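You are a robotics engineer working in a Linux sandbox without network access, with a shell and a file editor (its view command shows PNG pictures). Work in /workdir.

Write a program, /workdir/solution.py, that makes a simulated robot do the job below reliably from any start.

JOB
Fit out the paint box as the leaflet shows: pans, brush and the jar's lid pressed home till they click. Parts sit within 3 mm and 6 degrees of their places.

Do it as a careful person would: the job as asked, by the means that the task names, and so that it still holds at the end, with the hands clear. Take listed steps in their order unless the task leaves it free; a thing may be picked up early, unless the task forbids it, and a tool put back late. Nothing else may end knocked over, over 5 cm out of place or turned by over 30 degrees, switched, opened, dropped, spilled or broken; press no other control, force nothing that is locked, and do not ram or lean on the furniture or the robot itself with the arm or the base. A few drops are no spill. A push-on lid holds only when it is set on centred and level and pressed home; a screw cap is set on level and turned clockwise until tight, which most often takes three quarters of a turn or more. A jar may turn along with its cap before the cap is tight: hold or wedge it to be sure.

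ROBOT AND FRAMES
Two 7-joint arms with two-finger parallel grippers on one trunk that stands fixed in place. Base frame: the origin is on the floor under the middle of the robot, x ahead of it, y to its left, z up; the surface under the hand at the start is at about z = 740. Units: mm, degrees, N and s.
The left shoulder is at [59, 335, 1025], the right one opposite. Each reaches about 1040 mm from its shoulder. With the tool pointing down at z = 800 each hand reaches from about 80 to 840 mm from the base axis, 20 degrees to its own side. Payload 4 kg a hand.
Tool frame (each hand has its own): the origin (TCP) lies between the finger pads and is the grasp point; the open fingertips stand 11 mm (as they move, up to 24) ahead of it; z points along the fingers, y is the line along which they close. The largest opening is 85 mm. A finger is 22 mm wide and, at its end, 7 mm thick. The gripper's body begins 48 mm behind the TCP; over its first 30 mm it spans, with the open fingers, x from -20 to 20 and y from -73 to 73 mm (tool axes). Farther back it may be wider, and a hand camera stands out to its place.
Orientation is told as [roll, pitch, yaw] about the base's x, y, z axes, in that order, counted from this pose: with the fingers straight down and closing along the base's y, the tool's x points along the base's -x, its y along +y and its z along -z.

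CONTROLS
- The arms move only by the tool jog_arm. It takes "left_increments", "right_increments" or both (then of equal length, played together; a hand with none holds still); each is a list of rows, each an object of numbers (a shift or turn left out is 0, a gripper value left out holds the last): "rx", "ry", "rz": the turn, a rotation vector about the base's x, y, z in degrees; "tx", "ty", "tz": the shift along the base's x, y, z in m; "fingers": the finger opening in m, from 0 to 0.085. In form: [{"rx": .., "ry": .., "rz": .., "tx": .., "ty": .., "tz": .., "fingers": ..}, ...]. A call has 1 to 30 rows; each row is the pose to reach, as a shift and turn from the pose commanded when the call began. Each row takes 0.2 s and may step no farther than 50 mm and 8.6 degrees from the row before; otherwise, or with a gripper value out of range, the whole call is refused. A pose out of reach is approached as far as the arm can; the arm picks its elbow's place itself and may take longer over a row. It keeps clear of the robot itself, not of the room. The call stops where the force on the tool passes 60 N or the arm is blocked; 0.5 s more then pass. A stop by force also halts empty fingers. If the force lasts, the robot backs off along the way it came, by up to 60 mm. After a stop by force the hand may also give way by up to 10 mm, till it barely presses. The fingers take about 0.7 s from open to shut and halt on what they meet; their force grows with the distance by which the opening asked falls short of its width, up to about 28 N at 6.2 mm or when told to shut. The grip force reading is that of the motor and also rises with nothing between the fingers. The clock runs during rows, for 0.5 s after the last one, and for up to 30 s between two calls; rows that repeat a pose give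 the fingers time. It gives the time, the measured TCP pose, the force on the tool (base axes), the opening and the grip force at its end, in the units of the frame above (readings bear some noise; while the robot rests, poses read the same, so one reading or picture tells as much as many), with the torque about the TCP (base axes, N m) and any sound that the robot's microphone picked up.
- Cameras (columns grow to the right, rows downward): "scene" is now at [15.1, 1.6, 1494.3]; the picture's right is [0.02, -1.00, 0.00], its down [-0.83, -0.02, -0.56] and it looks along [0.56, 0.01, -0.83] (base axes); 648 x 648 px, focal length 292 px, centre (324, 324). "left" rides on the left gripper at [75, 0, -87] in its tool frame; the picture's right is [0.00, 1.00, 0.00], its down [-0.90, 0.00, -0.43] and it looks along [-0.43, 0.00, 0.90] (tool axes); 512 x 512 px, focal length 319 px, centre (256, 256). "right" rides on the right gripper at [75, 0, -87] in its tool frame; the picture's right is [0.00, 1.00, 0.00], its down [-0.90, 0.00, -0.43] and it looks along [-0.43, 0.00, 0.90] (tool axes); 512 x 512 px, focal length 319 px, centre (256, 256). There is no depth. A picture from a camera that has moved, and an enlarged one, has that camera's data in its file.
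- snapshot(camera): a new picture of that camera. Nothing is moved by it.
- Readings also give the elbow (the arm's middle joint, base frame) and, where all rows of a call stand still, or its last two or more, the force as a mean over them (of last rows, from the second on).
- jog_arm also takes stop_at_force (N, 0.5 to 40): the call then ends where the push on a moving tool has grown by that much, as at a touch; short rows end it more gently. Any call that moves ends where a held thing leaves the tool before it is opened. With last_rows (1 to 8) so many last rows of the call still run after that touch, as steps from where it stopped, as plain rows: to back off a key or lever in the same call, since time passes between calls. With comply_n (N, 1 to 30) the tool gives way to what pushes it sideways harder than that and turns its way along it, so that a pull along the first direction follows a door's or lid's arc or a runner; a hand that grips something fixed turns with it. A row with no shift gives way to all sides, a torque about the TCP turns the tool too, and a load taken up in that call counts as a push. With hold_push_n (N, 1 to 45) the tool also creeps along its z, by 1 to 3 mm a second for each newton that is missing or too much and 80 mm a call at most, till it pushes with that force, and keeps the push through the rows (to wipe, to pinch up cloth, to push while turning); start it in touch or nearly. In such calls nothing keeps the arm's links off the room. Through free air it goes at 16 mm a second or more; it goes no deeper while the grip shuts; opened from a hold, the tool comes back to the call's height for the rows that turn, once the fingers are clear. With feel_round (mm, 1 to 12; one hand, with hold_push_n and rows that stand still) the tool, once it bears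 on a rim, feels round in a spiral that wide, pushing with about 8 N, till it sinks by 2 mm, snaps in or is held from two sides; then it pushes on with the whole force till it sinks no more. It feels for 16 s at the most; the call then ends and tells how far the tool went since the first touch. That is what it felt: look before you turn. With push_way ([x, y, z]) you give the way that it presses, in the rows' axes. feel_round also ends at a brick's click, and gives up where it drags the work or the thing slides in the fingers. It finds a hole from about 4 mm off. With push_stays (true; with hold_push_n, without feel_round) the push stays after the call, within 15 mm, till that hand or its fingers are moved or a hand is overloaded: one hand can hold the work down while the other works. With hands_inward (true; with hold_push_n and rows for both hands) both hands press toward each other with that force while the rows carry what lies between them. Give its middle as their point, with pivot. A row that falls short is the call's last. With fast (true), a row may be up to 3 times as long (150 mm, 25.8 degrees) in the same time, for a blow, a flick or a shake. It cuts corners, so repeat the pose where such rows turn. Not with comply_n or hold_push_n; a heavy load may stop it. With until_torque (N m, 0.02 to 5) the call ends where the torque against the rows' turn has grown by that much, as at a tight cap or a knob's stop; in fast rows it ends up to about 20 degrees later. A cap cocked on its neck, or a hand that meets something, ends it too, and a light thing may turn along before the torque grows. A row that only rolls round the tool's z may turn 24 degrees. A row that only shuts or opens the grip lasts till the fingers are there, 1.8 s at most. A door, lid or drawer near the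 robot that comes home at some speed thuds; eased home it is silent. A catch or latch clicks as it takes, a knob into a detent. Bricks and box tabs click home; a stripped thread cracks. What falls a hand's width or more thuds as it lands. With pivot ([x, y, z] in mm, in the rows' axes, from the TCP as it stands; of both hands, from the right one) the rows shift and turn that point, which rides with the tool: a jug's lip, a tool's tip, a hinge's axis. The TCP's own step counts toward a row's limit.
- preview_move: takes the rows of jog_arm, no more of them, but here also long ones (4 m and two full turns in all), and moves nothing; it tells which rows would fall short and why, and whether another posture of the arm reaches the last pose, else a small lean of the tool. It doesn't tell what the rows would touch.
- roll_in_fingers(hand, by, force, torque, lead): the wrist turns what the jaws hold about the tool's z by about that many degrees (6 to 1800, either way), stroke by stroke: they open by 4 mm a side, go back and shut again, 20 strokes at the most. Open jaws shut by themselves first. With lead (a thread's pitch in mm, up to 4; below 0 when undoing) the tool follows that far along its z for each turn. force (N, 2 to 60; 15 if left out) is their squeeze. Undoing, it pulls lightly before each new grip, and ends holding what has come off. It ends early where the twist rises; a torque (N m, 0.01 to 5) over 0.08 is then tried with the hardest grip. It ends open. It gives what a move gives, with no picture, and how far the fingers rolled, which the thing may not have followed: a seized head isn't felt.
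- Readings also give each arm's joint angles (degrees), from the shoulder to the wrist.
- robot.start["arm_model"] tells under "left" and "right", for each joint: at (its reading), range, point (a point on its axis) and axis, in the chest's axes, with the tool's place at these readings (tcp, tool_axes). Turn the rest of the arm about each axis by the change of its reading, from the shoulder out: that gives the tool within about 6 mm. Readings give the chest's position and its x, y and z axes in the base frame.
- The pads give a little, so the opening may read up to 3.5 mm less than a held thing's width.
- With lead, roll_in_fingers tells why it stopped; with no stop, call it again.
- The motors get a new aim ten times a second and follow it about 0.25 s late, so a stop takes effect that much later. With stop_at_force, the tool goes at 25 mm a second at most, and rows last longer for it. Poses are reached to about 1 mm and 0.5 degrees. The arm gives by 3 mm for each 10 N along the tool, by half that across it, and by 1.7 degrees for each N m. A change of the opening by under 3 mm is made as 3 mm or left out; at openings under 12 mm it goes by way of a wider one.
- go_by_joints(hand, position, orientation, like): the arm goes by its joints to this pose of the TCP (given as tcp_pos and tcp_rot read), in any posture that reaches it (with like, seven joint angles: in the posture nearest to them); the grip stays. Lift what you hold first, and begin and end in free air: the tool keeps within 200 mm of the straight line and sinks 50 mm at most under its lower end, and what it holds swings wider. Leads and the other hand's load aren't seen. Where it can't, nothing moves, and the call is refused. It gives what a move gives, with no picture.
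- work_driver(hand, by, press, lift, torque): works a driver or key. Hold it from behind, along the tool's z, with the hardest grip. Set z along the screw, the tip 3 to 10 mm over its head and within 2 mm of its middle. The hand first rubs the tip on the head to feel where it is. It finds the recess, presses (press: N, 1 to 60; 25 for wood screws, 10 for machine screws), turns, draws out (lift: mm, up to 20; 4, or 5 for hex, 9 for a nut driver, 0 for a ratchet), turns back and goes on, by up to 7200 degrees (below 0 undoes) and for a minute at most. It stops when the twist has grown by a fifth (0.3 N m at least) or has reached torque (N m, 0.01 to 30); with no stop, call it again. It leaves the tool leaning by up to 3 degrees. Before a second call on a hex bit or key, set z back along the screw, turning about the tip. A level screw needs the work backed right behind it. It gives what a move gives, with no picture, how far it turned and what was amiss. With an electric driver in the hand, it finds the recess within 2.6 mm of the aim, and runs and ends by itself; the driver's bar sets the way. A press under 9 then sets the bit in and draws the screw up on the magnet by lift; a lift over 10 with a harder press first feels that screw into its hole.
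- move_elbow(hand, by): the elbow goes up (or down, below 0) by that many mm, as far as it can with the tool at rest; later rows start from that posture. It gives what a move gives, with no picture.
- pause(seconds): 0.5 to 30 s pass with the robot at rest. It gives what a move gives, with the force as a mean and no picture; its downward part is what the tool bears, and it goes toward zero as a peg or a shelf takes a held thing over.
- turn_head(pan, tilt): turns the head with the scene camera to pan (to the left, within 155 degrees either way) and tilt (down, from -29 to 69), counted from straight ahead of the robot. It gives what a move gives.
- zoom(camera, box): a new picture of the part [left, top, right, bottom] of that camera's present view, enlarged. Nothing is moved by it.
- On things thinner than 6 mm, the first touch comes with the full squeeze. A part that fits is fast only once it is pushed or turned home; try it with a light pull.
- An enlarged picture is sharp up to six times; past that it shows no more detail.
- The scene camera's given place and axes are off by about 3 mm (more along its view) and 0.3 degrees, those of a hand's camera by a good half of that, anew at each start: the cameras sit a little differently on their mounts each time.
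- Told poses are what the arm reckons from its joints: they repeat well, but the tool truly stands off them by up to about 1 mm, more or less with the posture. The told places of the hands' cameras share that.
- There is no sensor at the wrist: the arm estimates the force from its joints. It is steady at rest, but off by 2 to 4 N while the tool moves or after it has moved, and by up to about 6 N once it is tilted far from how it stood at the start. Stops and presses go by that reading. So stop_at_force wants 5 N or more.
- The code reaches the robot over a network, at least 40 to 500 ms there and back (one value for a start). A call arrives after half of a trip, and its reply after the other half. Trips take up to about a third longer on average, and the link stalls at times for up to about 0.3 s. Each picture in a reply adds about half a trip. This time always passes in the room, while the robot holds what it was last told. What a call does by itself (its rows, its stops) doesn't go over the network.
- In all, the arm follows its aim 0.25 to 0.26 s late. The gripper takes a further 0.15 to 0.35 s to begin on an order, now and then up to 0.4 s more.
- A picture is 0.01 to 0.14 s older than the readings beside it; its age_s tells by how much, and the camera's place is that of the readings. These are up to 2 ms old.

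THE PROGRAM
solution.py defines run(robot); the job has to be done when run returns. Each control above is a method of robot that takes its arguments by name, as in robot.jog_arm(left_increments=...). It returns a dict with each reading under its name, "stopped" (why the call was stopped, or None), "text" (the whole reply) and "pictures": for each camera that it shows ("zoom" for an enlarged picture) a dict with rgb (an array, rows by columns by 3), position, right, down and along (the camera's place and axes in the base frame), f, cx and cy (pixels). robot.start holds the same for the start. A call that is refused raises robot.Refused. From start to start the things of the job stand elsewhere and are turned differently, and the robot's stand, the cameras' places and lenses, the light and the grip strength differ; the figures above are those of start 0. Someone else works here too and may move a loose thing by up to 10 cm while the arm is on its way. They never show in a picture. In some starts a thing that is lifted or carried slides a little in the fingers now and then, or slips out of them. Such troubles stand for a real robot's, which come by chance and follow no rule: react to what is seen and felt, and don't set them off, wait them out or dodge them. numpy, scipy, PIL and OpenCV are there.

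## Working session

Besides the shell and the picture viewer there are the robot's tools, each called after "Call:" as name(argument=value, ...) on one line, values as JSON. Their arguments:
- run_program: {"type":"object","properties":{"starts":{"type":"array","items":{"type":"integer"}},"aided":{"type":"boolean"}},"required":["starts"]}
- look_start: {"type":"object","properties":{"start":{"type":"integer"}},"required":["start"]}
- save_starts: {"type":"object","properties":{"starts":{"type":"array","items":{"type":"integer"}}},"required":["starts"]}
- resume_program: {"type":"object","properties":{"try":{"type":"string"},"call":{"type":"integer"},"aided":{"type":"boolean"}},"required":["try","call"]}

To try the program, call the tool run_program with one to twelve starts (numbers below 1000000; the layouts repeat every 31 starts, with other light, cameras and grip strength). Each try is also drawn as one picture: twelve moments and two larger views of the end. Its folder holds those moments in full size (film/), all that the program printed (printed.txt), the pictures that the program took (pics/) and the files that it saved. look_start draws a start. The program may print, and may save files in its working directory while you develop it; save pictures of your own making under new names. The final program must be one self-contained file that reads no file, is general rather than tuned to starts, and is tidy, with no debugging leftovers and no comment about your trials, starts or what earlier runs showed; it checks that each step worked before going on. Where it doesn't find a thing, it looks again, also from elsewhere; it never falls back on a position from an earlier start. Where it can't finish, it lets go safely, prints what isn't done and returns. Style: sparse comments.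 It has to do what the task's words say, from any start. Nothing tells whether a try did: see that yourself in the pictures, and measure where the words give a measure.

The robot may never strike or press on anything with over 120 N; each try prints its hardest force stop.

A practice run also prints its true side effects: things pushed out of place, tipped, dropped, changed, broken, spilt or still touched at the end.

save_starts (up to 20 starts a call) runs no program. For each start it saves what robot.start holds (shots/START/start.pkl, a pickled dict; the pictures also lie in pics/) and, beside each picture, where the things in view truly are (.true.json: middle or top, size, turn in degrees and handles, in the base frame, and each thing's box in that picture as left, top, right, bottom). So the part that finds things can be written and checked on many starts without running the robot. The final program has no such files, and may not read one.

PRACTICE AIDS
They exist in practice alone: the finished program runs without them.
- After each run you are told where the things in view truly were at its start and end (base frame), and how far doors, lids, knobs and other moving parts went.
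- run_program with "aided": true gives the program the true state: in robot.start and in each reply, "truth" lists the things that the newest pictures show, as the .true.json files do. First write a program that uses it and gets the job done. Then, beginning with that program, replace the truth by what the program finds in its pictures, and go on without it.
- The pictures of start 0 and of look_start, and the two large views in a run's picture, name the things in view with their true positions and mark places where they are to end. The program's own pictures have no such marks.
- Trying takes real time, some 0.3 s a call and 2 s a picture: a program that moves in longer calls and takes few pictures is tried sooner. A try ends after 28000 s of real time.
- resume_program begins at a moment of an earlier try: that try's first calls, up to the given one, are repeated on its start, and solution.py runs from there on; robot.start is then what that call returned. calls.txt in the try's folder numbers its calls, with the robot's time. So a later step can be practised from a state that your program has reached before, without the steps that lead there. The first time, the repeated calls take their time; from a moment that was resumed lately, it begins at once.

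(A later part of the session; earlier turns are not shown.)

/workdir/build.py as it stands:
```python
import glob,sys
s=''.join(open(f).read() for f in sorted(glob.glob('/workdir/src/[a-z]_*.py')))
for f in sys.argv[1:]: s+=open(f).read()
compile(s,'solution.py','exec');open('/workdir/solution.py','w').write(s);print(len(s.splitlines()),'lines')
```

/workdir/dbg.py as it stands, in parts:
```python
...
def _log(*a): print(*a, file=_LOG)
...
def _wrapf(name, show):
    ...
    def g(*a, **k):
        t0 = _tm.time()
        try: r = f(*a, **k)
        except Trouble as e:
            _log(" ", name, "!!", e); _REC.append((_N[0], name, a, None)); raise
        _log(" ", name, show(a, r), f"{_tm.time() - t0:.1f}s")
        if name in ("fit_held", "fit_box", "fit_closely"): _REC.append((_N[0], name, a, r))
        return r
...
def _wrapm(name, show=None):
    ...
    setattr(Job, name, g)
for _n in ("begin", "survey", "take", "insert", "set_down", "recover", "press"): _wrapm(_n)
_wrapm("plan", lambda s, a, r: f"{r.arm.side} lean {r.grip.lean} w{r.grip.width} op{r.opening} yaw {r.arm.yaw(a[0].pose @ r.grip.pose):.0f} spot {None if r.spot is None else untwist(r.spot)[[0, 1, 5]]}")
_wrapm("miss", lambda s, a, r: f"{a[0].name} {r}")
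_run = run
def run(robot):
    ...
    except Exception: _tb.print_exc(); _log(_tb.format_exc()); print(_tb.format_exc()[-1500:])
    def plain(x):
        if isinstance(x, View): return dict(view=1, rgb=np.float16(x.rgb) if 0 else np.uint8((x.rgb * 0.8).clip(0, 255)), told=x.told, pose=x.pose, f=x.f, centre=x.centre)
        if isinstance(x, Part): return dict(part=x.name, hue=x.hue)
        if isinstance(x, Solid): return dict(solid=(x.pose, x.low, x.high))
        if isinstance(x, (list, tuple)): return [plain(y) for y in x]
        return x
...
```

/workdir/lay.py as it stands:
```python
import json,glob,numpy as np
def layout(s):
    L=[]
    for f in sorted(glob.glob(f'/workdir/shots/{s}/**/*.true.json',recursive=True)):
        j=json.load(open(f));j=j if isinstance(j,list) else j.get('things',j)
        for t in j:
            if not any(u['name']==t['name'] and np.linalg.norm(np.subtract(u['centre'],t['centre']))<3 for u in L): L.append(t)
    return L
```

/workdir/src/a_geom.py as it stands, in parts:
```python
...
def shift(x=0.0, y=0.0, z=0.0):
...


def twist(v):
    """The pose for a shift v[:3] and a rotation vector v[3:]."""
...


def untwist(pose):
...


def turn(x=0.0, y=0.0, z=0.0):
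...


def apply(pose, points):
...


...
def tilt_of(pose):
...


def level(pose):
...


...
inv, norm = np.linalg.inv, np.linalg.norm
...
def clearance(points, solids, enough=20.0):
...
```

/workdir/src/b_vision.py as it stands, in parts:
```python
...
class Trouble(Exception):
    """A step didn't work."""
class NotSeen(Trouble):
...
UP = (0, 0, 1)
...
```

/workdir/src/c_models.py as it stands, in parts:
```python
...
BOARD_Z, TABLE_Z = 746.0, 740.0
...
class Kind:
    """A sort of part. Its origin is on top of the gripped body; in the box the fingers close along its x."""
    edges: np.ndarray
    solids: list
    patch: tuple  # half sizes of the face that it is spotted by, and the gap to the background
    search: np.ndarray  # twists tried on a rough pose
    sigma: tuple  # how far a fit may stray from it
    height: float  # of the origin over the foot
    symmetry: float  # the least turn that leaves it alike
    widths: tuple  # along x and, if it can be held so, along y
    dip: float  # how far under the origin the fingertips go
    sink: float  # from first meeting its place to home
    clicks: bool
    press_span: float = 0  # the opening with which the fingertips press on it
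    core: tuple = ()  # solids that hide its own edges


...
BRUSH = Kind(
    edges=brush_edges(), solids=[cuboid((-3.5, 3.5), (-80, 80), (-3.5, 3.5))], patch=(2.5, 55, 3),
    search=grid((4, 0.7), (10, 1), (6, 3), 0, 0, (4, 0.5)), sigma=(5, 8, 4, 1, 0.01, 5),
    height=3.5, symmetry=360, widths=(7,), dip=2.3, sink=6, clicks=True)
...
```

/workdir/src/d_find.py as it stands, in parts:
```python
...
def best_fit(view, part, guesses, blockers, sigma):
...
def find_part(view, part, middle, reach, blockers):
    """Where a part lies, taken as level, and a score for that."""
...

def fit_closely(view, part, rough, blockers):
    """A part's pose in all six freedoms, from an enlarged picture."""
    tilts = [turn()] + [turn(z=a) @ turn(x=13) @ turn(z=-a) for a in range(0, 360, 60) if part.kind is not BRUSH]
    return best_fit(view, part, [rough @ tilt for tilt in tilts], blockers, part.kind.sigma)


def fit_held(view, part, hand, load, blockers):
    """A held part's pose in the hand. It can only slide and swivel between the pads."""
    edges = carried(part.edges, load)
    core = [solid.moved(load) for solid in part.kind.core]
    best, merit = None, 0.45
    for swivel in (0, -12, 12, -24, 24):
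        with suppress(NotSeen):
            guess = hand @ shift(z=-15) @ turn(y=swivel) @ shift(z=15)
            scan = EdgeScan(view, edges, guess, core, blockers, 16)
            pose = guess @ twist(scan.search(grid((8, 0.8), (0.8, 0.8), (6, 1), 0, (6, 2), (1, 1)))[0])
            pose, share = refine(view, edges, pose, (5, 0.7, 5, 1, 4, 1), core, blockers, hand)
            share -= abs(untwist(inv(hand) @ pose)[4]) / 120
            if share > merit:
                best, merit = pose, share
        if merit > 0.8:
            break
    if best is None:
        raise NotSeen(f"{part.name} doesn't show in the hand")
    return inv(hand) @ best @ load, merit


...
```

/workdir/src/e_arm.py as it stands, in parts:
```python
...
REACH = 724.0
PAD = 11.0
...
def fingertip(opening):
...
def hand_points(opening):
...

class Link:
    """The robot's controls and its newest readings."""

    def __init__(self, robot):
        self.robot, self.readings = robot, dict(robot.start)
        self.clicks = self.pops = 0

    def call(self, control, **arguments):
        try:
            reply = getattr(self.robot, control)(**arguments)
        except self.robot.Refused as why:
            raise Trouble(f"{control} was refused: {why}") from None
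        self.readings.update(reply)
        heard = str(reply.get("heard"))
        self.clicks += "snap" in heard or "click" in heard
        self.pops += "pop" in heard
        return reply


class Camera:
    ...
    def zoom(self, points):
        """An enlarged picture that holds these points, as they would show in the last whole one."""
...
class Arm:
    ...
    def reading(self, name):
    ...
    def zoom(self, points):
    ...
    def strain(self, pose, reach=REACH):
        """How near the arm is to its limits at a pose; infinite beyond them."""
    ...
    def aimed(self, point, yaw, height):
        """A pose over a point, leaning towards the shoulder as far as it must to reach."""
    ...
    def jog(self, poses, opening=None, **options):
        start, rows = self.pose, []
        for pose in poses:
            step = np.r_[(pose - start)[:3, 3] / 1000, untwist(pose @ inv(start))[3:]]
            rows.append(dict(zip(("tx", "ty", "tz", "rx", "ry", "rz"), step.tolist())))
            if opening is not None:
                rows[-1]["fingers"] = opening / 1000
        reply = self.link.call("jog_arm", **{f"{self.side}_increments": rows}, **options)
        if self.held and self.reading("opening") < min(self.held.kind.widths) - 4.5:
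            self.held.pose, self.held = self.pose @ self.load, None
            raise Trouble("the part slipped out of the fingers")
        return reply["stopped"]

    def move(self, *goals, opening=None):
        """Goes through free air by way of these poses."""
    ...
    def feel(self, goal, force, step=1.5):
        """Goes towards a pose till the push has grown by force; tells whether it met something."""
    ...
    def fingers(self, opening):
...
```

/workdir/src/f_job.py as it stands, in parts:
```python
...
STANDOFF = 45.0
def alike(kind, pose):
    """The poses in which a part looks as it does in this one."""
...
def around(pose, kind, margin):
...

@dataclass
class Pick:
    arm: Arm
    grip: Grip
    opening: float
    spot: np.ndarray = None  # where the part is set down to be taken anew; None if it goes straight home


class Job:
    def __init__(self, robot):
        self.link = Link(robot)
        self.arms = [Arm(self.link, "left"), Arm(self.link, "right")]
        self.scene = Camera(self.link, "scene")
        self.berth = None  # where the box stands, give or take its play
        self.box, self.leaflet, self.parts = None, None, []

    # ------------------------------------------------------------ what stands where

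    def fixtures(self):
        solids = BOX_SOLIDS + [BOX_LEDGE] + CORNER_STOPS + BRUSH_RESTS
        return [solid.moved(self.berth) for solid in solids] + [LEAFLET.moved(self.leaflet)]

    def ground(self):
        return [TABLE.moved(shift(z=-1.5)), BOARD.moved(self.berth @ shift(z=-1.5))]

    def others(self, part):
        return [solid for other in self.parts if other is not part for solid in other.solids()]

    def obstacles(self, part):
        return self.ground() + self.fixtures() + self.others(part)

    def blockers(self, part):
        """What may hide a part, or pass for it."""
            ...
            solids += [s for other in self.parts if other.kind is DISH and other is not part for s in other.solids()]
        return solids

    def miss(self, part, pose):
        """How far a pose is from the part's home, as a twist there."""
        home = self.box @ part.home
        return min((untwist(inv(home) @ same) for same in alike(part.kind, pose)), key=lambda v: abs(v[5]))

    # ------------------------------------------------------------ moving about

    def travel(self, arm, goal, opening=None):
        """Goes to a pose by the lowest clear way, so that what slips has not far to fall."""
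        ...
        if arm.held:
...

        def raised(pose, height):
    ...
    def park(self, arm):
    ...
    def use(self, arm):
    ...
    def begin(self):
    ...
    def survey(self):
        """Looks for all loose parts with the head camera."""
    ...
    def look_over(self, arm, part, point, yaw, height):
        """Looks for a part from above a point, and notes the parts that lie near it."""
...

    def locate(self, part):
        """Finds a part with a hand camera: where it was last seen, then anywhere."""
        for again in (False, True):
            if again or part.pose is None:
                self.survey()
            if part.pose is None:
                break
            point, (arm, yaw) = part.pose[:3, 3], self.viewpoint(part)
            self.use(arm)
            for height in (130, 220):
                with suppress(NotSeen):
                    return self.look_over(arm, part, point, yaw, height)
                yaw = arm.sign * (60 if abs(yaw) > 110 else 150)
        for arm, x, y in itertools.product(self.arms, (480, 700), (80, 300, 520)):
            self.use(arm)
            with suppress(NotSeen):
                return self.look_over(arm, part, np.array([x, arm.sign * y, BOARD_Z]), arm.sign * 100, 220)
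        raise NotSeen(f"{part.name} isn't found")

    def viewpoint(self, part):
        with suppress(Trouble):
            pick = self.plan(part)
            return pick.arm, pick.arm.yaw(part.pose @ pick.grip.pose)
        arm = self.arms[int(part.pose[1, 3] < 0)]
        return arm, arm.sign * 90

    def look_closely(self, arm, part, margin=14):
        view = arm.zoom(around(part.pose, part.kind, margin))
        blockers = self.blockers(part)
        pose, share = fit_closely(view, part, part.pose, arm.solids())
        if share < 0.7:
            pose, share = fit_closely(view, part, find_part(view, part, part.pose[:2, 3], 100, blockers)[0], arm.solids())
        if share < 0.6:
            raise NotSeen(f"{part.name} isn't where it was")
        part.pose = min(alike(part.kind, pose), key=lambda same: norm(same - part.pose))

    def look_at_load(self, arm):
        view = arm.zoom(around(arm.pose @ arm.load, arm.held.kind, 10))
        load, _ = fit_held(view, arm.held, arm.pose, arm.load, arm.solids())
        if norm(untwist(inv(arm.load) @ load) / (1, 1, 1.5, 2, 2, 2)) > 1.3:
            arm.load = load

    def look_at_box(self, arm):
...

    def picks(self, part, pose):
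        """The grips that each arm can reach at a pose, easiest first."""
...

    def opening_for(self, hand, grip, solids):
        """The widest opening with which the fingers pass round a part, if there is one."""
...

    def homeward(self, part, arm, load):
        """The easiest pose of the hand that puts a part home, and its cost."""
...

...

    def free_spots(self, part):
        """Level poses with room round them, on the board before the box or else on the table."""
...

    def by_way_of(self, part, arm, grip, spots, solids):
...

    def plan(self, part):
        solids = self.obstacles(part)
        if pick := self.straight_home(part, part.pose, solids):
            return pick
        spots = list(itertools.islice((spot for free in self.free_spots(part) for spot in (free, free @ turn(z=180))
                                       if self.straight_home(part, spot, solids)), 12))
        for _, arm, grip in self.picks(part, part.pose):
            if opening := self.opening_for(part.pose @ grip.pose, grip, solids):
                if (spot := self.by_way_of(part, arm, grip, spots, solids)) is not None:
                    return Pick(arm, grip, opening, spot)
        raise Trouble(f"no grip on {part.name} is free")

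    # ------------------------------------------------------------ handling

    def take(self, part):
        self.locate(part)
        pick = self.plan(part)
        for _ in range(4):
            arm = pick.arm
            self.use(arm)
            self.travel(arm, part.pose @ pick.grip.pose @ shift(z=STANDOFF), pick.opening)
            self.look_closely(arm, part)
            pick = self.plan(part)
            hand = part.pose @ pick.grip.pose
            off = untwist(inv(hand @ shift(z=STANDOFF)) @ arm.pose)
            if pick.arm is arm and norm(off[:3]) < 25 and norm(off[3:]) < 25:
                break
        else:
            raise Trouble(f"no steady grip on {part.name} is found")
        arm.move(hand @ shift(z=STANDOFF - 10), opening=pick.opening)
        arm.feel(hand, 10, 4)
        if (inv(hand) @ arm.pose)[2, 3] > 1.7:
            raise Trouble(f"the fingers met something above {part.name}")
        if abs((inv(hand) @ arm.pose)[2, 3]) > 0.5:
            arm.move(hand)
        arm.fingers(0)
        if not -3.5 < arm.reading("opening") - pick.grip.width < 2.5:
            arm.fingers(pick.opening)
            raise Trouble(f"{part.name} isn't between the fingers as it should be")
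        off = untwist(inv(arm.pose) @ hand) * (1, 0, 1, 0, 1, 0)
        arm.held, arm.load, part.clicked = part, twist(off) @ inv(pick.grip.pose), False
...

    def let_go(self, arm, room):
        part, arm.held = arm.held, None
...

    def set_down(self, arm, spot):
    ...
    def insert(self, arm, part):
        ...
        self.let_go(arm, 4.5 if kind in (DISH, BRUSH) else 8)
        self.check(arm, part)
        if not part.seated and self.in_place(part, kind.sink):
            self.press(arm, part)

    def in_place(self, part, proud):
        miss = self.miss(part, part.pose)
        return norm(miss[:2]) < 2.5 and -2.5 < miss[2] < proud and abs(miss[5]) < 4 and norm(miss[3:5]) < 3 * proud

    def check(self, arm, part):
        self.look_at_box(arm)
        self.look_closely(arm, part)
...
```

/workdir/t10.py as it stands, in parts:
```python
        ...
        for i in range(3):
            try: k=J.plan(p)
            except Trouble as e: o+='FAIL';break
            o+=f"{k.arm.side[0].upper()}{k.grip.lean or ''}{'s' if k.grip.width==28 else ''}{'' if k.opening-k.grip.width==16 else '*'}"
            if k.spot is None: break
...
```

```bash
cd /workdir; cp -r src src_019; python3 - <<'E'
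def sub(f,a,b,n=1):
    s=open(f).read(); assert s.count(a)>=1,(f,a); 
    if n==1: assert s.count(a)==1,(f,a,s.count(a))
    open(f,'w').write(s.replace(a,b))
def between(f,a,b,new):
    s=open(f).read(); i=s.index(a); j=s.index(b,i) if b else len(s)
    open(f,'w').write(s[:i]+new+s[j:])
A,B,C,D,E_,F=['src/'+x+'.py' for x in 'a_geom b_vision c_models d_find e_arm f_job'.split()]
sub(C,"    press_span: float = 0  # the opening with which the fingertips press on it\n","")
for n in (36,38,34): sub(C,f", press_span={n}","")
between(E_,"@dataclass\nclass Grip","class Link",'''@dataclass
class Grip:
    pose: np.ndarray  # of the hand in the part's frame
    width: float
    cost: float
    fits_box: bool


@cache
def grips(kind, depth=1.0, aside=0.0):
    """The ways to hold a kind of part, with the hand leaning about the line along which it closes.

    depth is the share of the usual dip, aside the share of the way from the part's middle to its end.
    """
    found, dip = [], depth * kind.dip
    for across, width in enumerate(kind.widths):
        for yaw, lean in itertools.product(np.arange(0, 360, min(kind.symmetry, 180)), range(-32, 33, 4)):
            slope = math.tan(math.radians(abs(lean)))
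            if dip < 9 * slope:
                continue
            # The patch where pad and part overlap is centred on the point of the grip.
            length = min(2 * PAD, dip / (slope + 1e-9))
            rest = dip - length * slope
            side, corner = math.copysign(1, lean), length * (dip + 2 * rest) / (3 * (dip + rest))
            along = turn(z=90 * (1 - across)) @ shift(aside * kind.solids[0].high[1 - across])
            pose = (along @ turn(z=yaw) @ shift(side * corner, 0, -dip) @ turn(y=lean)
                    @ shift(-side * PAD, 0, fingertip(width)))
            found.append(Grip(pose, width, abs(lean) / 2, not across and abs(lean) <= 20))
    return found


''')
sub(E_,'''        if self.held and self.reading("opening") < min(self.held.kind.widths) - 4.5:
''','''        if self.held and (self.reading("opening") < min(self.held.kind.widths) - 4.5
                          or "left the tool" in str(reply["stopped"])):
''')
between(D,"def fit_closely","def fit_held",'''def fit_closely(view, part, rough, blockers):
    """A part's pose in all six freedoms, from an enlarged picture."""
    tilts = [turn()] + [turn(z=a) @ turn(x=13) @ turn(z=-a) for a in range(0, 360, 180 if part.kind is BRUSH else 60)]
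    ray = view.eye - rough[:3, 3]
    guesses = [shift(*(rise * ray / ray[2])) @ rough @ tilt for tilt in tilts for rise in (0, 12)]
    return best_fit(view, part, guesses, blockers, part.kind.sigma)


''')
between(F,"    def locate(self, part):","    def look_at_load",'''    def locate(self, part):
        """Finds a part with a hand camera, where it was last seen or else anywhere; gives that arm."""
        for again in (False, True):
            if again or part.pose is None:
                self.survey()
            if part.pose is None:
                break
            point, (arm, yaw) = part.pose[:3, 3], self.viewpoint(part)
            self.use(arm)
            for height in (130, 220):
                with suppress(NotSeen):
                    self.look_over(arm, part, point, yaw, height)
                    return arm
                yaw = arm.sign * (60 if abs(yaw) > 110 else 150)
        for arm, x, y in itertools.product(self.arms, (480, 700), (80, 300, 520)):
            self.use(arm)
            with suppress(NotSeen):
                self.look_over(arm, part, np.array([x, arm.sign * y, BOARD_Z]), arm.sign * 100, 220)
                return arm
        raise NotSeen(f"{part.name} isn't found")

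    def viewpoint(self, part):
        if pick := self.straight_home(part, part.pose, self.obstacles(part)):
            return pick.arm, pick.arm.yaw(part.pose @ pick.grip.pose)
        arm = self.arms[int(part.pose[1, 3] < 0)]
        return arm, arm.sign * 90

    def look_closely(self, arm, part):
        view = arm.zoom(around(part.pose, part.kind, 14))
        pose, share = fit_closely(view, part, part.pose, arm.solids())
        if share < 0.7:
            with suppress(NotSeen):
                rough, _ = find_part(view, part, part.pose[:2, 3], 100, self.blockers(part))
                pose, share = max((pose, share), fit_closely(view, part, rough, arm.solids()), key=lambda fit: fit[1])
        if share < 0.6:
            raise NotSeen(f"{part.name} isn't where it was")
        part.pose = min(alike(part.kind, pose), key=lambda same: norm(same - part.pose))
        part.seated = self.in_place(part, 2) and (part.clicked or not part.kind.clicks)

''')
between(F,"    def picks(self","    def opening_for",'''    def picks(self, pose, choices):
        """The grips that each arm can reach on a part at a pose, easiest first."""
        found = []
        for arm, grip in itertools.product(self.arms, choices):
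            hand = pose @ grip.pose
            cost = arm.strain(hand) + arm.strain(hand @ shift(z=STANDOFF), REACH + 10) / 4 + grip.cost
            if cost < math.inf:
                cost += min(norm((hand @ shift(z=STANDOFF) - arm.pose)[:3] * (30, 30, 30, 1)) / 8, 4)
                found.append((cost + tilt_of(hand) / 8, arm, grip))
        return sorted(found, key=lambda item: item[0])

''')
between(F,"    def homeward(self","    def free_spots",'''    def homeward(self, part, arm, load, reach=REACH + 8):
        """The easiest pose of the hand that puts a part home, and its cost."""
        hands = [home @ inv(load) for home in alike(part.kind, self.box @ part.home)]
        costs = [arm.strain(hand, reach) + abs(arm.yaw(hand) - arm.sign * 90) / 20 for hand in hands]
        return hands[int(np.argmin(costs))], min(costs)

    def straight_home(self, part, pose, solids):
        ranked = [(cost + self.homeward(part, arm, inv(grip.pose), REACH)[1], arm, grip)
                  for cost, arm, grip in self.picks(pose, grips(part.kind)) if grip.fits_box]
        for cost, arm, grip in sorted(ranked, key=lambda item: item[0]):
            if cost < math.inf and (opening := self.opening_for(pose @ grip.pose, grip, solids)):
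                return Pick(arm, grip, opening)

''')
between(F,"    def plan(self","    def let_go",'''    def plan(self, part):
        """How to pick a part up, or None if no grip is free."""
        solids = self.obstacles(part)
        if pick := self.straight_home(part, part.pose, solids):
            return pick
        spots = list(itertools.islice((spot for free in self.free_spots(part) for spot in (free, free @ turn(z=180))
                                       if self.straight_home(part, spot, solids)), 12))
        for aside, depth in itertools.product((0, 0.3, -0.3, 0.6, -0.6), (1, 0.55)):
            for _, arm, grip in self.picks(part.pose, grips(part.kind, depth, aside))[:40]:
                if opening := self.opening_for(part.pose @ grip.pose, grip, solids):
                    if (spot := self.by_way_of(part, arm, grip, spots, solids)) is not None:
                        return Pick(arm, grip, opening, spot)

    def fingertips_on(self, part, pose, arm):
        """The arm and the pose with which shut fingertips rest on a part, leaning as little as they can."""
        top = level(pose) @ shift(z=max(solid.high[2] for solid in part.kind.solids))
        for lean, arm, yaw in itertools.product(sorted(range(-40, 41, 8), key=abs), (arm, *self.arms), (90, -90, 0, 180)):
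            hand = top @ turn(z=yaw) @ turn(y=lean) @ shift(-np.sign(lean) * PAD, 0, fingertip(0))
            if arm.strain(hand) < 8 and clearance(apply(hand, hand_points(0)), self.others(part), 4) > -1:
                return arm, hand
        raise Trouble(f"{part.name} can't be reached")

    # ------------------------------------------------------------ handling

    def approach(self, part):
        """Looks at a part from just above it, till the hand stands ready to take it; gives the arm and the pick."""
        if part.pose is not None and self.in_place(part, part.kind.sink):
            arm, yaw = self.viewpoint(part)
        else:
            arm = self.locate(part)
            yaw = arm.yaw(arm.pose)
        pick = self.plan(part)
        for _ in range(4):
            arm = pick.arm if pick else arm
            hover = part.pose @ pick.grip.pose @ shift(z=STANDOFF) if pick else arm.aimed(part.pose[:3, 3], yaw, 75)
            self.use(arm)
            self.travel(arm, hover, pick.opening if pick else 85)
            self.look_closely(arm, part)
            if part.seated or not (pick := self.plan(part)):
                return arm, None
            off = untwist(inv(part.pose @ pick.grip.pose @ shift(z=STANDOFF)) @ arm.pose)
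            if pick.arm is arm and norm(off[:3]) < 25 and norm(off[3:]) < 25:
                return arm, pick
        raise Trouble(f"no steady grip on {part.name} is found")

    def take(self, part, pick):
        arm, hand = pick.arm, part.pose @ pick.grip.pose
        arm.move(hand @ shift(z=STANDOFF - 10), opening=pick.opening)
        arm.feel(hand, 10, 4)
        if (inv(hand) @ arm.pose)[2, 3] > 1.7:
            raise Trouble(f"the fingers met something above {part.name}")
        if abs((inv(hand) @ arm.pose)[2, 3]) > 0.5:
            arm.move(hand)
        arm.fingers(0)
        if not -3.5 < arm.reading("opening") - pick.grip.width < 2.5:
            arm.fingers(pick.opening)
            raise Trouble(f"{part.name} isn't between the fingers as it should be")
        off = untwist(inv(arm.pose) @ hand) * (1, 0, 1, 0, 1, 0)
        arm.held, arm.load, part.clicked = part, twist(off) @ inv(pick.grip.pose), False

    def drag(self, arm, part):
        """Slides a part that can't be gripped to where it can, with the fingertips on top of it."""
        solids, lying = self.obstacles(part), self.fixtures() + self.others(part)
        skin = np.concatenate([solid.skin(5) for solid in part.solids(shift(z=2) @ part.pose)])
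        least = min(clearance(skin, lying, 2), 0) - 0.5
        for length, angle in itertools.product((12, 24, 40, 60), sorted(range(0, 360, 30), key=lambda a: abs(a - 180))):
            way = apply(turn(z=angle), (length, 0, 0))
            goal = shift(*way) @ part.pose
            if (all(clearance(skin + way * t, lying, 2) > least for t in (0.25, 0.5, 0.75, 1))
                    and any(self.opening_for(goal @ grip.pose, grip, solids)
                            for _, _, grip in self.picks(goal, grips(part.kind))[:8])):
                break
        else:
            raise Trouble(f"{part.name} can't be gripped or slid free")
        arm, hand = self.fingertips_on(part, part.pose, arm)
        self.use(arm)
        self.travel(arm, shift(z=20) @ hand, 0)
        if not arm.feel(shift(z=-12) @ hand, 5):
            raise Trouble(f"the fingertips don't meet {part.name}")
        arm.jog(arm.between(arm.pose, shift(*(way + 8 * way / length)) @ arm.pose, 4), hold_push_n=6, push_way=[0, 0, -1])
        part.pose = goal
        arm.move(shift(z=STANDOFF) @ arm.pose)
        arm.fingers(60)

''')
between(F,"        self.check(arm, part)\n        if not part.seated",None,'''        for _ in range(3):
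            self.check(arm, part)
            if part.seated or not (kind.clicks and self.in_place(part, kind.sink)):
                return
            arm = self.press(arm, part)
        self.check(arm, part)

    def check(self, arm, part):
        self.look_at_box(arm)
        if self.in_place(part, part.kind.sink):
            part.pose = self.box @ part.home
        self.look_closely(arm, part)

    def press(self, arm, part):
        """Pushes a part that sits in its place home with the fingertips; gives the arm that did it."""
        arm, hand = self.fingertips_on(part, self.box @ part.home, arm)
        self.use(arm)
        self.travel(arm, shift(z=part.kind.sink + 12) @ hand, 0)
        clicks = self.link.clicks
        arm.feel(shift(z=-35) @ hand, 32)
        part.clicked |= self.link.clicks > clicks
        arm.move(shift(z=10) @ hand, hand @ shift(z=STANDOFF - 8))
        arm.fingers(60)
        return arm

    def advance(self, part):
        arm, pick = self.approach(part)
        if pick:
            self.take(part, pick)
            if pick.spot is None:
                self.insert(arm, part)
            else:
                self.set_down(arm, pick.spot)
        elif not part.seated:
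            self.drag(arm, part)

    def recover(self):
        """Draws the hands back and puts down what they hold."""
        for arm in self.arms:
            if arm.held:
                spots = (spot for spot in self.free_spots(arm.held) if arm.strain(spot @ inv(arm.load)) < math.inf)
                if (spot := next(spots, None)) is not None:
                    self.set_down(arm, spot)
                else:
                    arm.feel(shift(z=-90) @ arm.pose, 6)
                    self.let_go(arm, 10)
            elif arm.pose[2, 3] < BOARD_Z + 80:
                arm.move(arm.pose @ shift(z=STANDOFF))

    def fit_in(self, part):
        for _ in range(10):
            if part.seated:
                return
            try:
                self.advance(part)
            except Trouble as why:
                print(f"{part.name}: {why}")
                with suppress(Trouble):
                    self.recover()
        if not part.seated:
            raise Trouble(f"{part.name} can't be fitted")


def run(robot):
    job = Job(robot)
    try:
        job.begin()
        for part in job.parts:
            job.fit_in(part)
    except Trouble as why:
        print("Stopped:", why)
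    for arm in job.arms:
        with suppress(Trouble):
            job.park(arm)
    missing = [part.name for part in job.parts if not part.seated]
    print("Not done: " + ", ".join(missing) if missing else "The paint box is fitted out.")
''')
sub(F,'''    # ------------------------------------------------------------ moving about
''','''    def in_place(self, part, proud):
        miss = self.miss(part, part.pose)
        return norm(miss[:2]) < 2.5 and -2.5 < miss[2] < proud and abs(miss[5]) < 4 and norm(miss[3:5]) < 3 * proud

    # ------------------------------------------------------------ moving about
''')
sub('dbg.py','''for _n in ("begin", "survey", "take", "insert", "set_down", "recover", "press"): _wrapm(_n)''','''for _n in ("begin", "survey", "approach", "take", "insert", "set_down", "recover", "press", "drag"): _wrapm(_n)''')
sub('dbg.py','''lambda s, a, r: f"{r.arm.side} lean {r.grip.lean} w''','''lambda s, a, r: r and f"{r.arm.side} lean {r.grip.cost*2} tcp {r.grip.pose[:3,3]} w''')
sub('dbg.py','''_wrapm("miss", lambda s, a, r: f"{a[0].name} {r}")''','''_wrapm("check", lambda s, a, r: f"{a[1].name} {s.miss(a[1], a[1].pose)} {a[1].seated}")''')
sub('dbg.py','''if name in ("fit_held", "fit_box", "fit_closely"): _REC.append((_N[0], name, a, r))''','''if name in ("fit_held", "fit_closely", "find_part") and (name != "find_part" or len(a[0].rgb) < 600): _REC.append((_N[0], name, a, r, _J[0].link.readings.get("truth")))''')
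sub('dbg.py','''_REC.append((_N[0], name, a, None)); raise''','''_REC.append((_N[0], name, a, None, _J[0].link.readings.get("truth"))); raise''')
sub('dbg.py','''        if isinstance(x, View): return dict(''','''        if isinstance(x, View): return _seen.setdefault(id(x), None) or _seen.__setitem__(id(x), view(x)) or _seen[id(x)]
        if 0: return dict(''')
sub('dbg.py','''    def plain(x):''','''    _seen = {}
    def view(x): return dict(view=1, rgb=np.uint8((x.rgb * 0.8).clip(0, 255)), told=x.told, pose=x.pose, f=x.f, centre=x.centre)
    def plain(x):''')
sub('t10.py',"""            try: k=J.plan(p)
            except Trouble as e: o+='FAIL';break
""","""            k=J.plan(p)
            if not k: o+='FAIL';break
""")
sub('t10.py',"k.grip.lean or ''","int(k.grip.cost*2) or ''")
E
cat > drop.py <<'E'


# ---- practice only: let each part fall once on its way over the box
import random as _rd
_dropped = set(); _insert = Job.insert; _jog = Arm.jog; _want = [None]
def _dinsert(self, arm, part):
    _want[0] = part if part.name not in _dropped and DROP(part) else None
    try: return _insert(self, arm, part)
    finally: _want[0] = None
def _djog(self, poses, opening=None, **o):
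    part, J = _want[0], _J[0] if _J else None
    if part is not None and self.held is part and not o:
        loc = [apply(inv(J.box), (p @ self.load)[:3, 3]) for p in poses]
        over = [i for i, q in enumerate(loc) if abs(q[0]) < 88 and abs(q[1]) < 150]
        if over:
            k = _rd.Random(hash((tuple(np.round(self.camera.whole.eye, 1)), len(_dropped)))).choice(over)
            _dropped.add(part.name); _want[0] = None
            start, rows = self.pose, []
            for i, pose in enumerate(poses[:k + 2]):
                step = np.r_[(pose - start)[:3, 3] / 1000, untwist(pose @ inv(start))[3:]]
                rows.append(dict(zip(("tx", "ty", "tz", "rx", "ry", "rz"), step.tolist())))
                if i >= k: rows[-1]["fingers"] = (self.reading("opening") + 14) / 1000
            _log("DROP", part.name, loc[k])
            self.link.call("jog_arm", **{f"{self.side}_increments": rows})
            self.held.pose, self.held = self.pose @ self.load, None
            raise Trouble("test drop")
    return _jog(self, poses, opening, **o)
Job.insert, Arm.jog = _dinsert, _djog
DROP = lambda part: True
_fit_in = Job.fit_in
def _dfit(self, part):
    try: _fit_in(self, part)
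    except Trouble as e: print("GAVE UP", e); _log("GAVE UP", part.name)
Job.fit_in = _dfit
E
sed -i 's/for _ in range(10):/for _ in range(6):/' src/f_job.py
python3 build.py dbg.py drop.py; export OMP_NUM_THREADS=1 OPENBLAS_NUM_THREADS=1; (python3 t10.py 0 > v/p0.txt & python3 t10.py 1 > v/p1.txt; wait); cat v/p0.txt v/p1.txt | sort -n | grep "FAIL\|^7 \|^22 \|^9 "
```

```text
1359 lines
7 [693.0, 60.0] L L20 L* L4 L8 L16 L16s>R12 L>R8 R8 R20 R R 3.0
9 [643.0, 60.0] L L8 L L L8s>L L L8* L12 R R12 R R 2.3
22 [643.0, -90.0] L L4 L12 L16 L20 R R12s>R L4s>R R R R8 R 2.9
```

Call:
run_program(starts=[1,3,12,22], aided=true)

```text
start 1: the program ran to its end; ended at 1126 s after 518 calls; force stops 0; side effects: none; picture: runs/020_start1/film.png
truly, at the start (base frame, mm): mixing dish middle [726.0, -340.0, 754.0], turned 160.0 degrees; water jar middle [617.0, -246.0, 765.0], turned 12.0 degrees; paint pan middle [750.0, 35.0, 753.0], turned 3.0 degrees; paint pan middle [723.0, 137.0, 753.0], turned 33.0 degrees; paint pan middle [524.0, 9.0, 753.0], turned -24.0 degrees; paint pan middle [746.0, 311.0, 753.0], turned 171.0 degrees; paint pan middle [670.0, 346.0, 752.0], turned 50.0 degrees; paint pan middle [485.0, 144.0, 753.0], turned -105.0 degrees; paint pan middle [718.0, 223.0, 753.0], turned -83.0 degrees; paint pan middle [491.0, 204.0, 753.0], turned 3.0 degrees; jar lid middle [600.0, -303.0, 752.0], turned -84.0 degrees; travel brush middle [537.0, -300.0, 758.0], turned -90.0 degrees; paint parts board middle [623.0, -40.0, 749.0], turned -90.0 degrees; teal stitched napkin middle [586.0, 552.0, 741.0], its own corners [[718.0, 431.0, 741.0], [709.0, 675.0, 742.0], [462.0, 668.0, 741.0], [471.0, 424.0, 743.0]], 100% lying open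; paint box middle [643.0, -40.0, 753.0], turned -90.0 degrees
truly, at the end (base frame, mm): mixing dish middle [628.0, 21.0, 758.0], turned -90.0 degrees; water jar middle [618.0, -135.0, 769.0], turned 90.0 degrees; paint pan middle [686.0, 75.0, 757.0], turned -90.0 degrees; paint pan middle [686.0, 42.0, 757.0], turned 90.0 degrees; paint pan middle [686.0, 9.0, 757.0], turned -90.0 degrees; paint pan middle [686.0, -24.0, 757.0], turned 90.0 degrees; paint pan middle [686.0, -57.0, 757.0], turned -90.0 degrees; paint pan middle [686.0, -90.0, 757.0], turned -90.0 degrees; paint pan middle [686.0, -123.0, 757.0], turned -90.0 degrees; paint pan middle [686.0, -156.0, 757.0], turned -90.0 degrees; jar lid middle [613.0, -190.0, 758.0], turned 115.0 degrees; travel brush middle [587.0, -2.0, 758.0], turned -90.0 degrees; teal stitched napkin middle [586.0, 552.0, 741.0], its own corners [[718.0, 431.0, 741.0], [709.0, 675.0, 742.0], [462.0, 668.0, 741.0], [471.0, 424.0, 743.0]], 100% lying open
pan 1: the fingers met something above pan 1
pan 1: test drop
pan 2: test drop
pan 3: test drop
pan 4: test drop
pan 5: test drop
pan 6: test drop
pan 7: test drop
pan 8: test drop
brush: test drop
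mixing dish: test drop
jar: test drop
lid: test drop
lid: lid isn't found
lid: lid isn't found
lid: lid isn't found
lid: lid isn't found
lid: lid isn't found
GAVE UP lid can't be fitted
Not done: lid
calls 518 t 1126.2

start 3: the program ran to its end; ended at 1341 s after 577 calls; force stops 0; side effects: none; picture: runs/020_start3/film.png
truly, at the start (base frame, mm): mixing dish middle [774.0, -232.0, 754.0], turned 45.0 degrees; water jar middle [667.0, -142.0, 765.0], turned -98.0 degrees; paint pan middle [628.0, 261.0, 753.0], turned -96.0 degrees; paint pan middle [756.0, 204.0, 753.0], turned -85.0 degrees; paint pan middle [606.0, 495.0, 747.0], turned -123.0 degrees; paint pan middle [736.0, 445.0, 752.0], turned 29.0 degrees; paint pan middle [660.0, 361.0, 753.0], turned 16.0 degrees; paint pan middle [491.0, 40.0, 753.0], turned -26.0 degrees; paint pan middle [746.0, 332.0, 753.0], turned 37.0 degrees; paint pan middle [493.0, 269.0, 753.0], turned -110.0 degrees; jar lid middle [651.0, -293.0, 752.0], turned -126.0 degrees; travel brush middle [537.0, -200.0, 758.0], turned -90.0 degrees; paint parts board middle [623.0, 60.0, 749.0], turned -90.0 degrees; paint box middle [643.0, 60.0, 753.0], turned -90.0 degrees
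truly, at the end (base frame, mm): mixing dish middle [628.0, 122.0, 758.0], turned 90.0 degrees; water jar middle [617.0, -36.0, 769.0], turned 0.0 degrees; paint pan middle [685.0, 175.0, 757.0], turned -90.0 degrees; paint pan middle [685.0, 142.0, 757.0], turned -90.0 degrees; paint pan middle [685.0, 109.0, 757.0], turned 90.0 degrees; paint pan middle [685.0, 76.0, 757.0], turned -90.0 degrees; paint pan middle [685.0, 43.0, 757.0], turned -90.0 degrees; paint pan middle [685.0, 10.0, 757.0], turned -90.0 degrees; paint pan middle [685.0, -23.0, 757.0], turned -90.0 degrees; paint pan middle [685.0, -56.0, 757.0], turned -90.0 degrees; jar lid middle [617.0, -35.0, 788.0], turned -155.0 degrees; travel brush middle [513.0, -11.0, 749.0], turned -89.0 degrees; teal stitched napkin middle [586.0, 652.0, 741.0], its own corners [[718.0, 531.0, 741.0], [709.0, 775.0, 742.0], [462.0, 768.0, 741.0], [471.0, 524.0, 743.0]], 100% lying open
pan 1: test drop
pan 2: test drop
pan 3: test drop
pan 4: test drop
pan 5: test drop
pan 6: test drop
pan 7: test drop
pan 8: test drop
brush: test drop
brush: brush isn't between the fingers as it should be
brush: brush isn't between the fingers as it should be
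brush: brush isn't between the fingers as it should be
brush: brush isn't between the fingers as it should be
brush: brush isn't between the fingers as it should be
GAVE UP brush can't be fitted
mixing dish: test drop
jar: test drop
lid: test drop
lid: lid isn't where it was
lid: lid isn't found
lid: lid isn't where it was
lid: lid isn't found
lid: lid isn't found
GAVE UP lid can't be fitted
Not done: brush, lid
calls 577 t 1340.8

start 12: the program ran to its end; ended at 2011 s after 773 calls; force stops 0; side effects: none; picture: runs/020_start12/film.png
truly, at the start (base frame, mm): mixing dish middle [718.0, -295.0, 754.0], turned -94.0 degrees; water jar middle [628.0, -255.0, 765.0], turned -80.0 degrees; paint pan middle [691.0, 152.0, 753.0], turned 22.0 degrees; paint pan middle [747.0, 104.0, 753.0], turned 12.0 degrees; paint pan middle [705.0, 398.0, 747.0], turned -115.0 degrees; paint pan middle [755.0, 323.0, 753.0], turned 92.0 degrees; paint pan middle [607.0, 317.0, 753.0], turned 127.0 degrees; paint pan middle [689.0, 217.0, 753.0], turned -53.0 degrees; paint pan middle [750.0, 200.0, 753.0], turned -154.0 degrees; paint pan middle [546.0, 133.0, 753.0], turned 66.0 degrees; jar lid middle [682.0, -398.0, 752.0], turned 76.0 degrees; travel brush middle [537.0, -300.0, 758.0], turned -90.0 degrees; paint parts board middle [623.0, -40.0, 749.0], turned -90.0 degrees; teal stitched napkin middle [586.0, 552.0, 741.0], its own corners [[718.0, 431.0, 741.0], [709.0, 675.0, 742.0], [462.0, 668.0, 741.0], [471.0, 424.0, 743.0]], 100% lying open; paint box middle [643.0, -40.0, 753.0], turned -90.0 degrees
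truly, at the end (base frame, mm): mixing dish middle [630.0, 20.0, 768.0], turned -80.0 degrees; water jar middle [617.0, -136.0, 769.0], turned -90.0 degrees; paint pan middle [685.0, 75.0, 757.0], turned -90.0 degrees; paint pan middle [751.0, 45.0, 753.0], turned -21.0 degrees; paint pan middle [725.0, 72.0, 759.0], turned -10.0 degrees; paint pan middle [685.0, -24.0, 757.0], turned 90.0 degrees; paint pan middle [685.0, -57.0, 757.0], turned 90.0 degrees; paint pan middle [685.0, -90.0, 757.0], turned -90.0 degrees; paint pan middle [685.0, -123.0, 757.0], turned 90.0 degrees; paint pan middle [610.0, -28.0, 763.0], turned 132.0 degrees; jar lid middle [515.0, -1.0, 752.0], turned 143.0 degrees; travel brush middle [586.0, -2.0, 758.0], turned -90.0 degrees; teal stitched napkin middle [586.0, 552.0, 741.0], its own corners [[718.0, 431.0, 741.0], [709.0, 675.0, 742.0], [462.0, 668.0, 741.0], [471.0, 424.0, 743.0]], 100% lying open
pan 1: test drop
pan 2: test drop
pan 2: pan 2 can't be gripped or slid free
pan 2: pan 2 can't be gripped or slid free
pan 2: pan 2 can't be gripped or slid free
pan 2: pan 2 can't be gripped or slid free
pan 2: pan 2 can't be gripped or slid free
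GAVE UP pan 2 can't be fitted
pan 3: test drop
pan 3: pan 3 can't be gripped or slid free
pan 3: pan 3 can't be gripped or slid free
pan 3: pan 3 can't be gripped or slid free
pan 3: pan 3 can't be gripped or slid free
pan 3: pan 3 can't be gripped or slid free
GAVE UP pan 3 can't be fitted
pan 4: test drop
pan 5: test drop
pan 6: test drop
pan 7: test drop
pan 8: test drop
pan 8: pan 8 isn't found
pan 8: pan 8 isn't found
pan 8: pan 8 isn't found
pan 8: pan 8 isn't found
pan 8: pan 8 isn't found
GAVE UP pan 8 can't be fitted
brush: test drop
mixing dish: test drop
mixing dish: mixing dish isn't found
mixing dish: mixing dish isn't found
mixing dish: mixing dish isn't found
mixing dish: mixing dish isn't found
mixing dish: mixing dish isn't found
GAVE UP mixing dish can't be fitted
jar: test drop
lid: test drop
lid: lid doesn't go into its place
lid: lid doesn't go into its place
lid: lid doesn't go into its place
lid: lid doesn't go into its place
lid: lid doesn't go into its place
GAVE UP lid can't be fitted
Not done: pan 2, pan 3, pan 8, mixing dish, lid
calls 773 t 2010.8

start 22: the program ran to its end; ended at 1640 s after 733 calls; force stops 0; side effects: none; picture: runs/020_start22/film.png
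truly, at the start (base frame, mm): mixing dish middle [645.0, -370.0, 754.0], turned -3.0 degrees; water jar middle [758.0, -126.0, 765.0], turned -2.0 degrees; paint pan middle [742.0, 97.0, 753.0], turned -79.0 degrees; paint pan middle [756.0, -23.0, 753.0], turned 103.0 degrees; paint pan middle [504.0, 183.0, 753.0], turned 121.0 degrees; paint pan middle [769.0, 248.0, 753.0], turned 14.0 degrees; paint pan middle [556.0, 282.0, 753.0], turned 90.0 degrees; paint pan middle [677.0, 335.0, 747.0], turned 143.0 degrees; paint pan middle [739.0, 179.0, 753.0], turned 31.0 degrees; paint pan middle [505.0, -7.0, 753.0], turned 71.0 degrees; jar lid middle [702.0, -447.0, 752.0], turned -7.0 degrees; travel brush middle [537.0, -350.0, 758.0], turned -90.0 degrees; paint parts board middle [623.0, -90.0, 749.0], turned -90.0 degrees; paint box middle [643.0, -90.0, 753.0], turned -90.0 degrees; teal stitched napkin middle [586.0, 502.0, 741.0], its own corners [[718.0, 381.0, 741.0], [709.0, 625.0, 742.0], [462.0, 618.0, 741.0], [471.0, 374.0, 743.0]], 100% lying open
truly, at the end (base frame, mm): mixing dish middle [616.0, -130.0, 769.0], turned 46.0 degrees; water jar middle [514.0, 1.0, 765.0], turned 0.0 degrees; paint pan middle [685.0, 27.0, 757.0], turned -90.0 degrees; paint pan middle [685.0, -6.0, 757.0], turned 90.0 degrees; paint pan middle [685.0, -39.0, 757.0], turned 90.0 degrees; paint pan middle [685.0, -72.0, 757.0], turned -90.0 degrees; paint pan middle [685.0, -105.0, 757.0], turned 90.0 degrees; paint pan middle [685.0, -138.0, 757.0], turned 91.0 degrees; paint pan middle [685.0, -171.0, 757.0], turned -90.0 degrees; paint pan middle [685.0, -204.0, 757.0], turned 90.0 degrees; jar lid middle [619.0, -189.0, 761.0], turned 119.0 degrees;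 travel brush middle [586.0, -50.0, 758.0], turned -90.0 degrees; teal stitched napkin middle [586.0, 502.0, 741.0], its own corners [[718.0, 381.0, 741.0], [709.0, 625.0, 742.0], [462.0, 618.0, 741.0], [471.0, 374.0, 743.0]], 100% lying open
pan 1: test drop
pan 2: test drop
pan 3: test drop
pan 4: test drop
pan 5: test drop
pan 6: test drop
pan 7: test drop
pan 8: test drop
brush: test drop
GAVE UP brush can't be fitted
mixing dish: test drop
mixing dish: mixing dish isn't found
mixing dish: mixing dish isn't found
mixing dish: mixing dish isn't found
mixing dish: mixing dish isn't found
mixing dish: mixing dish isn't found
GAVE UP mixing dish can't be fitted
jar: test drop
jar: jar doesn't go into its place
jar: jar doesn't go into its place
jar: jar doesn't go into its place
jar: jar doesn't go into its place
jar: jar doesn't go into its place
GAVE UP jar can't be fitted
lid: test drop
lid: lid isn't where it was
lid: lid isn't where it was
lid: lid isn't found
lid: lid isn't found
lid: lid isn't found
GAVE UP lid can't be fitted
Not done: brush, mixing dish, jar, lid
calls 733 t 1640.0
```

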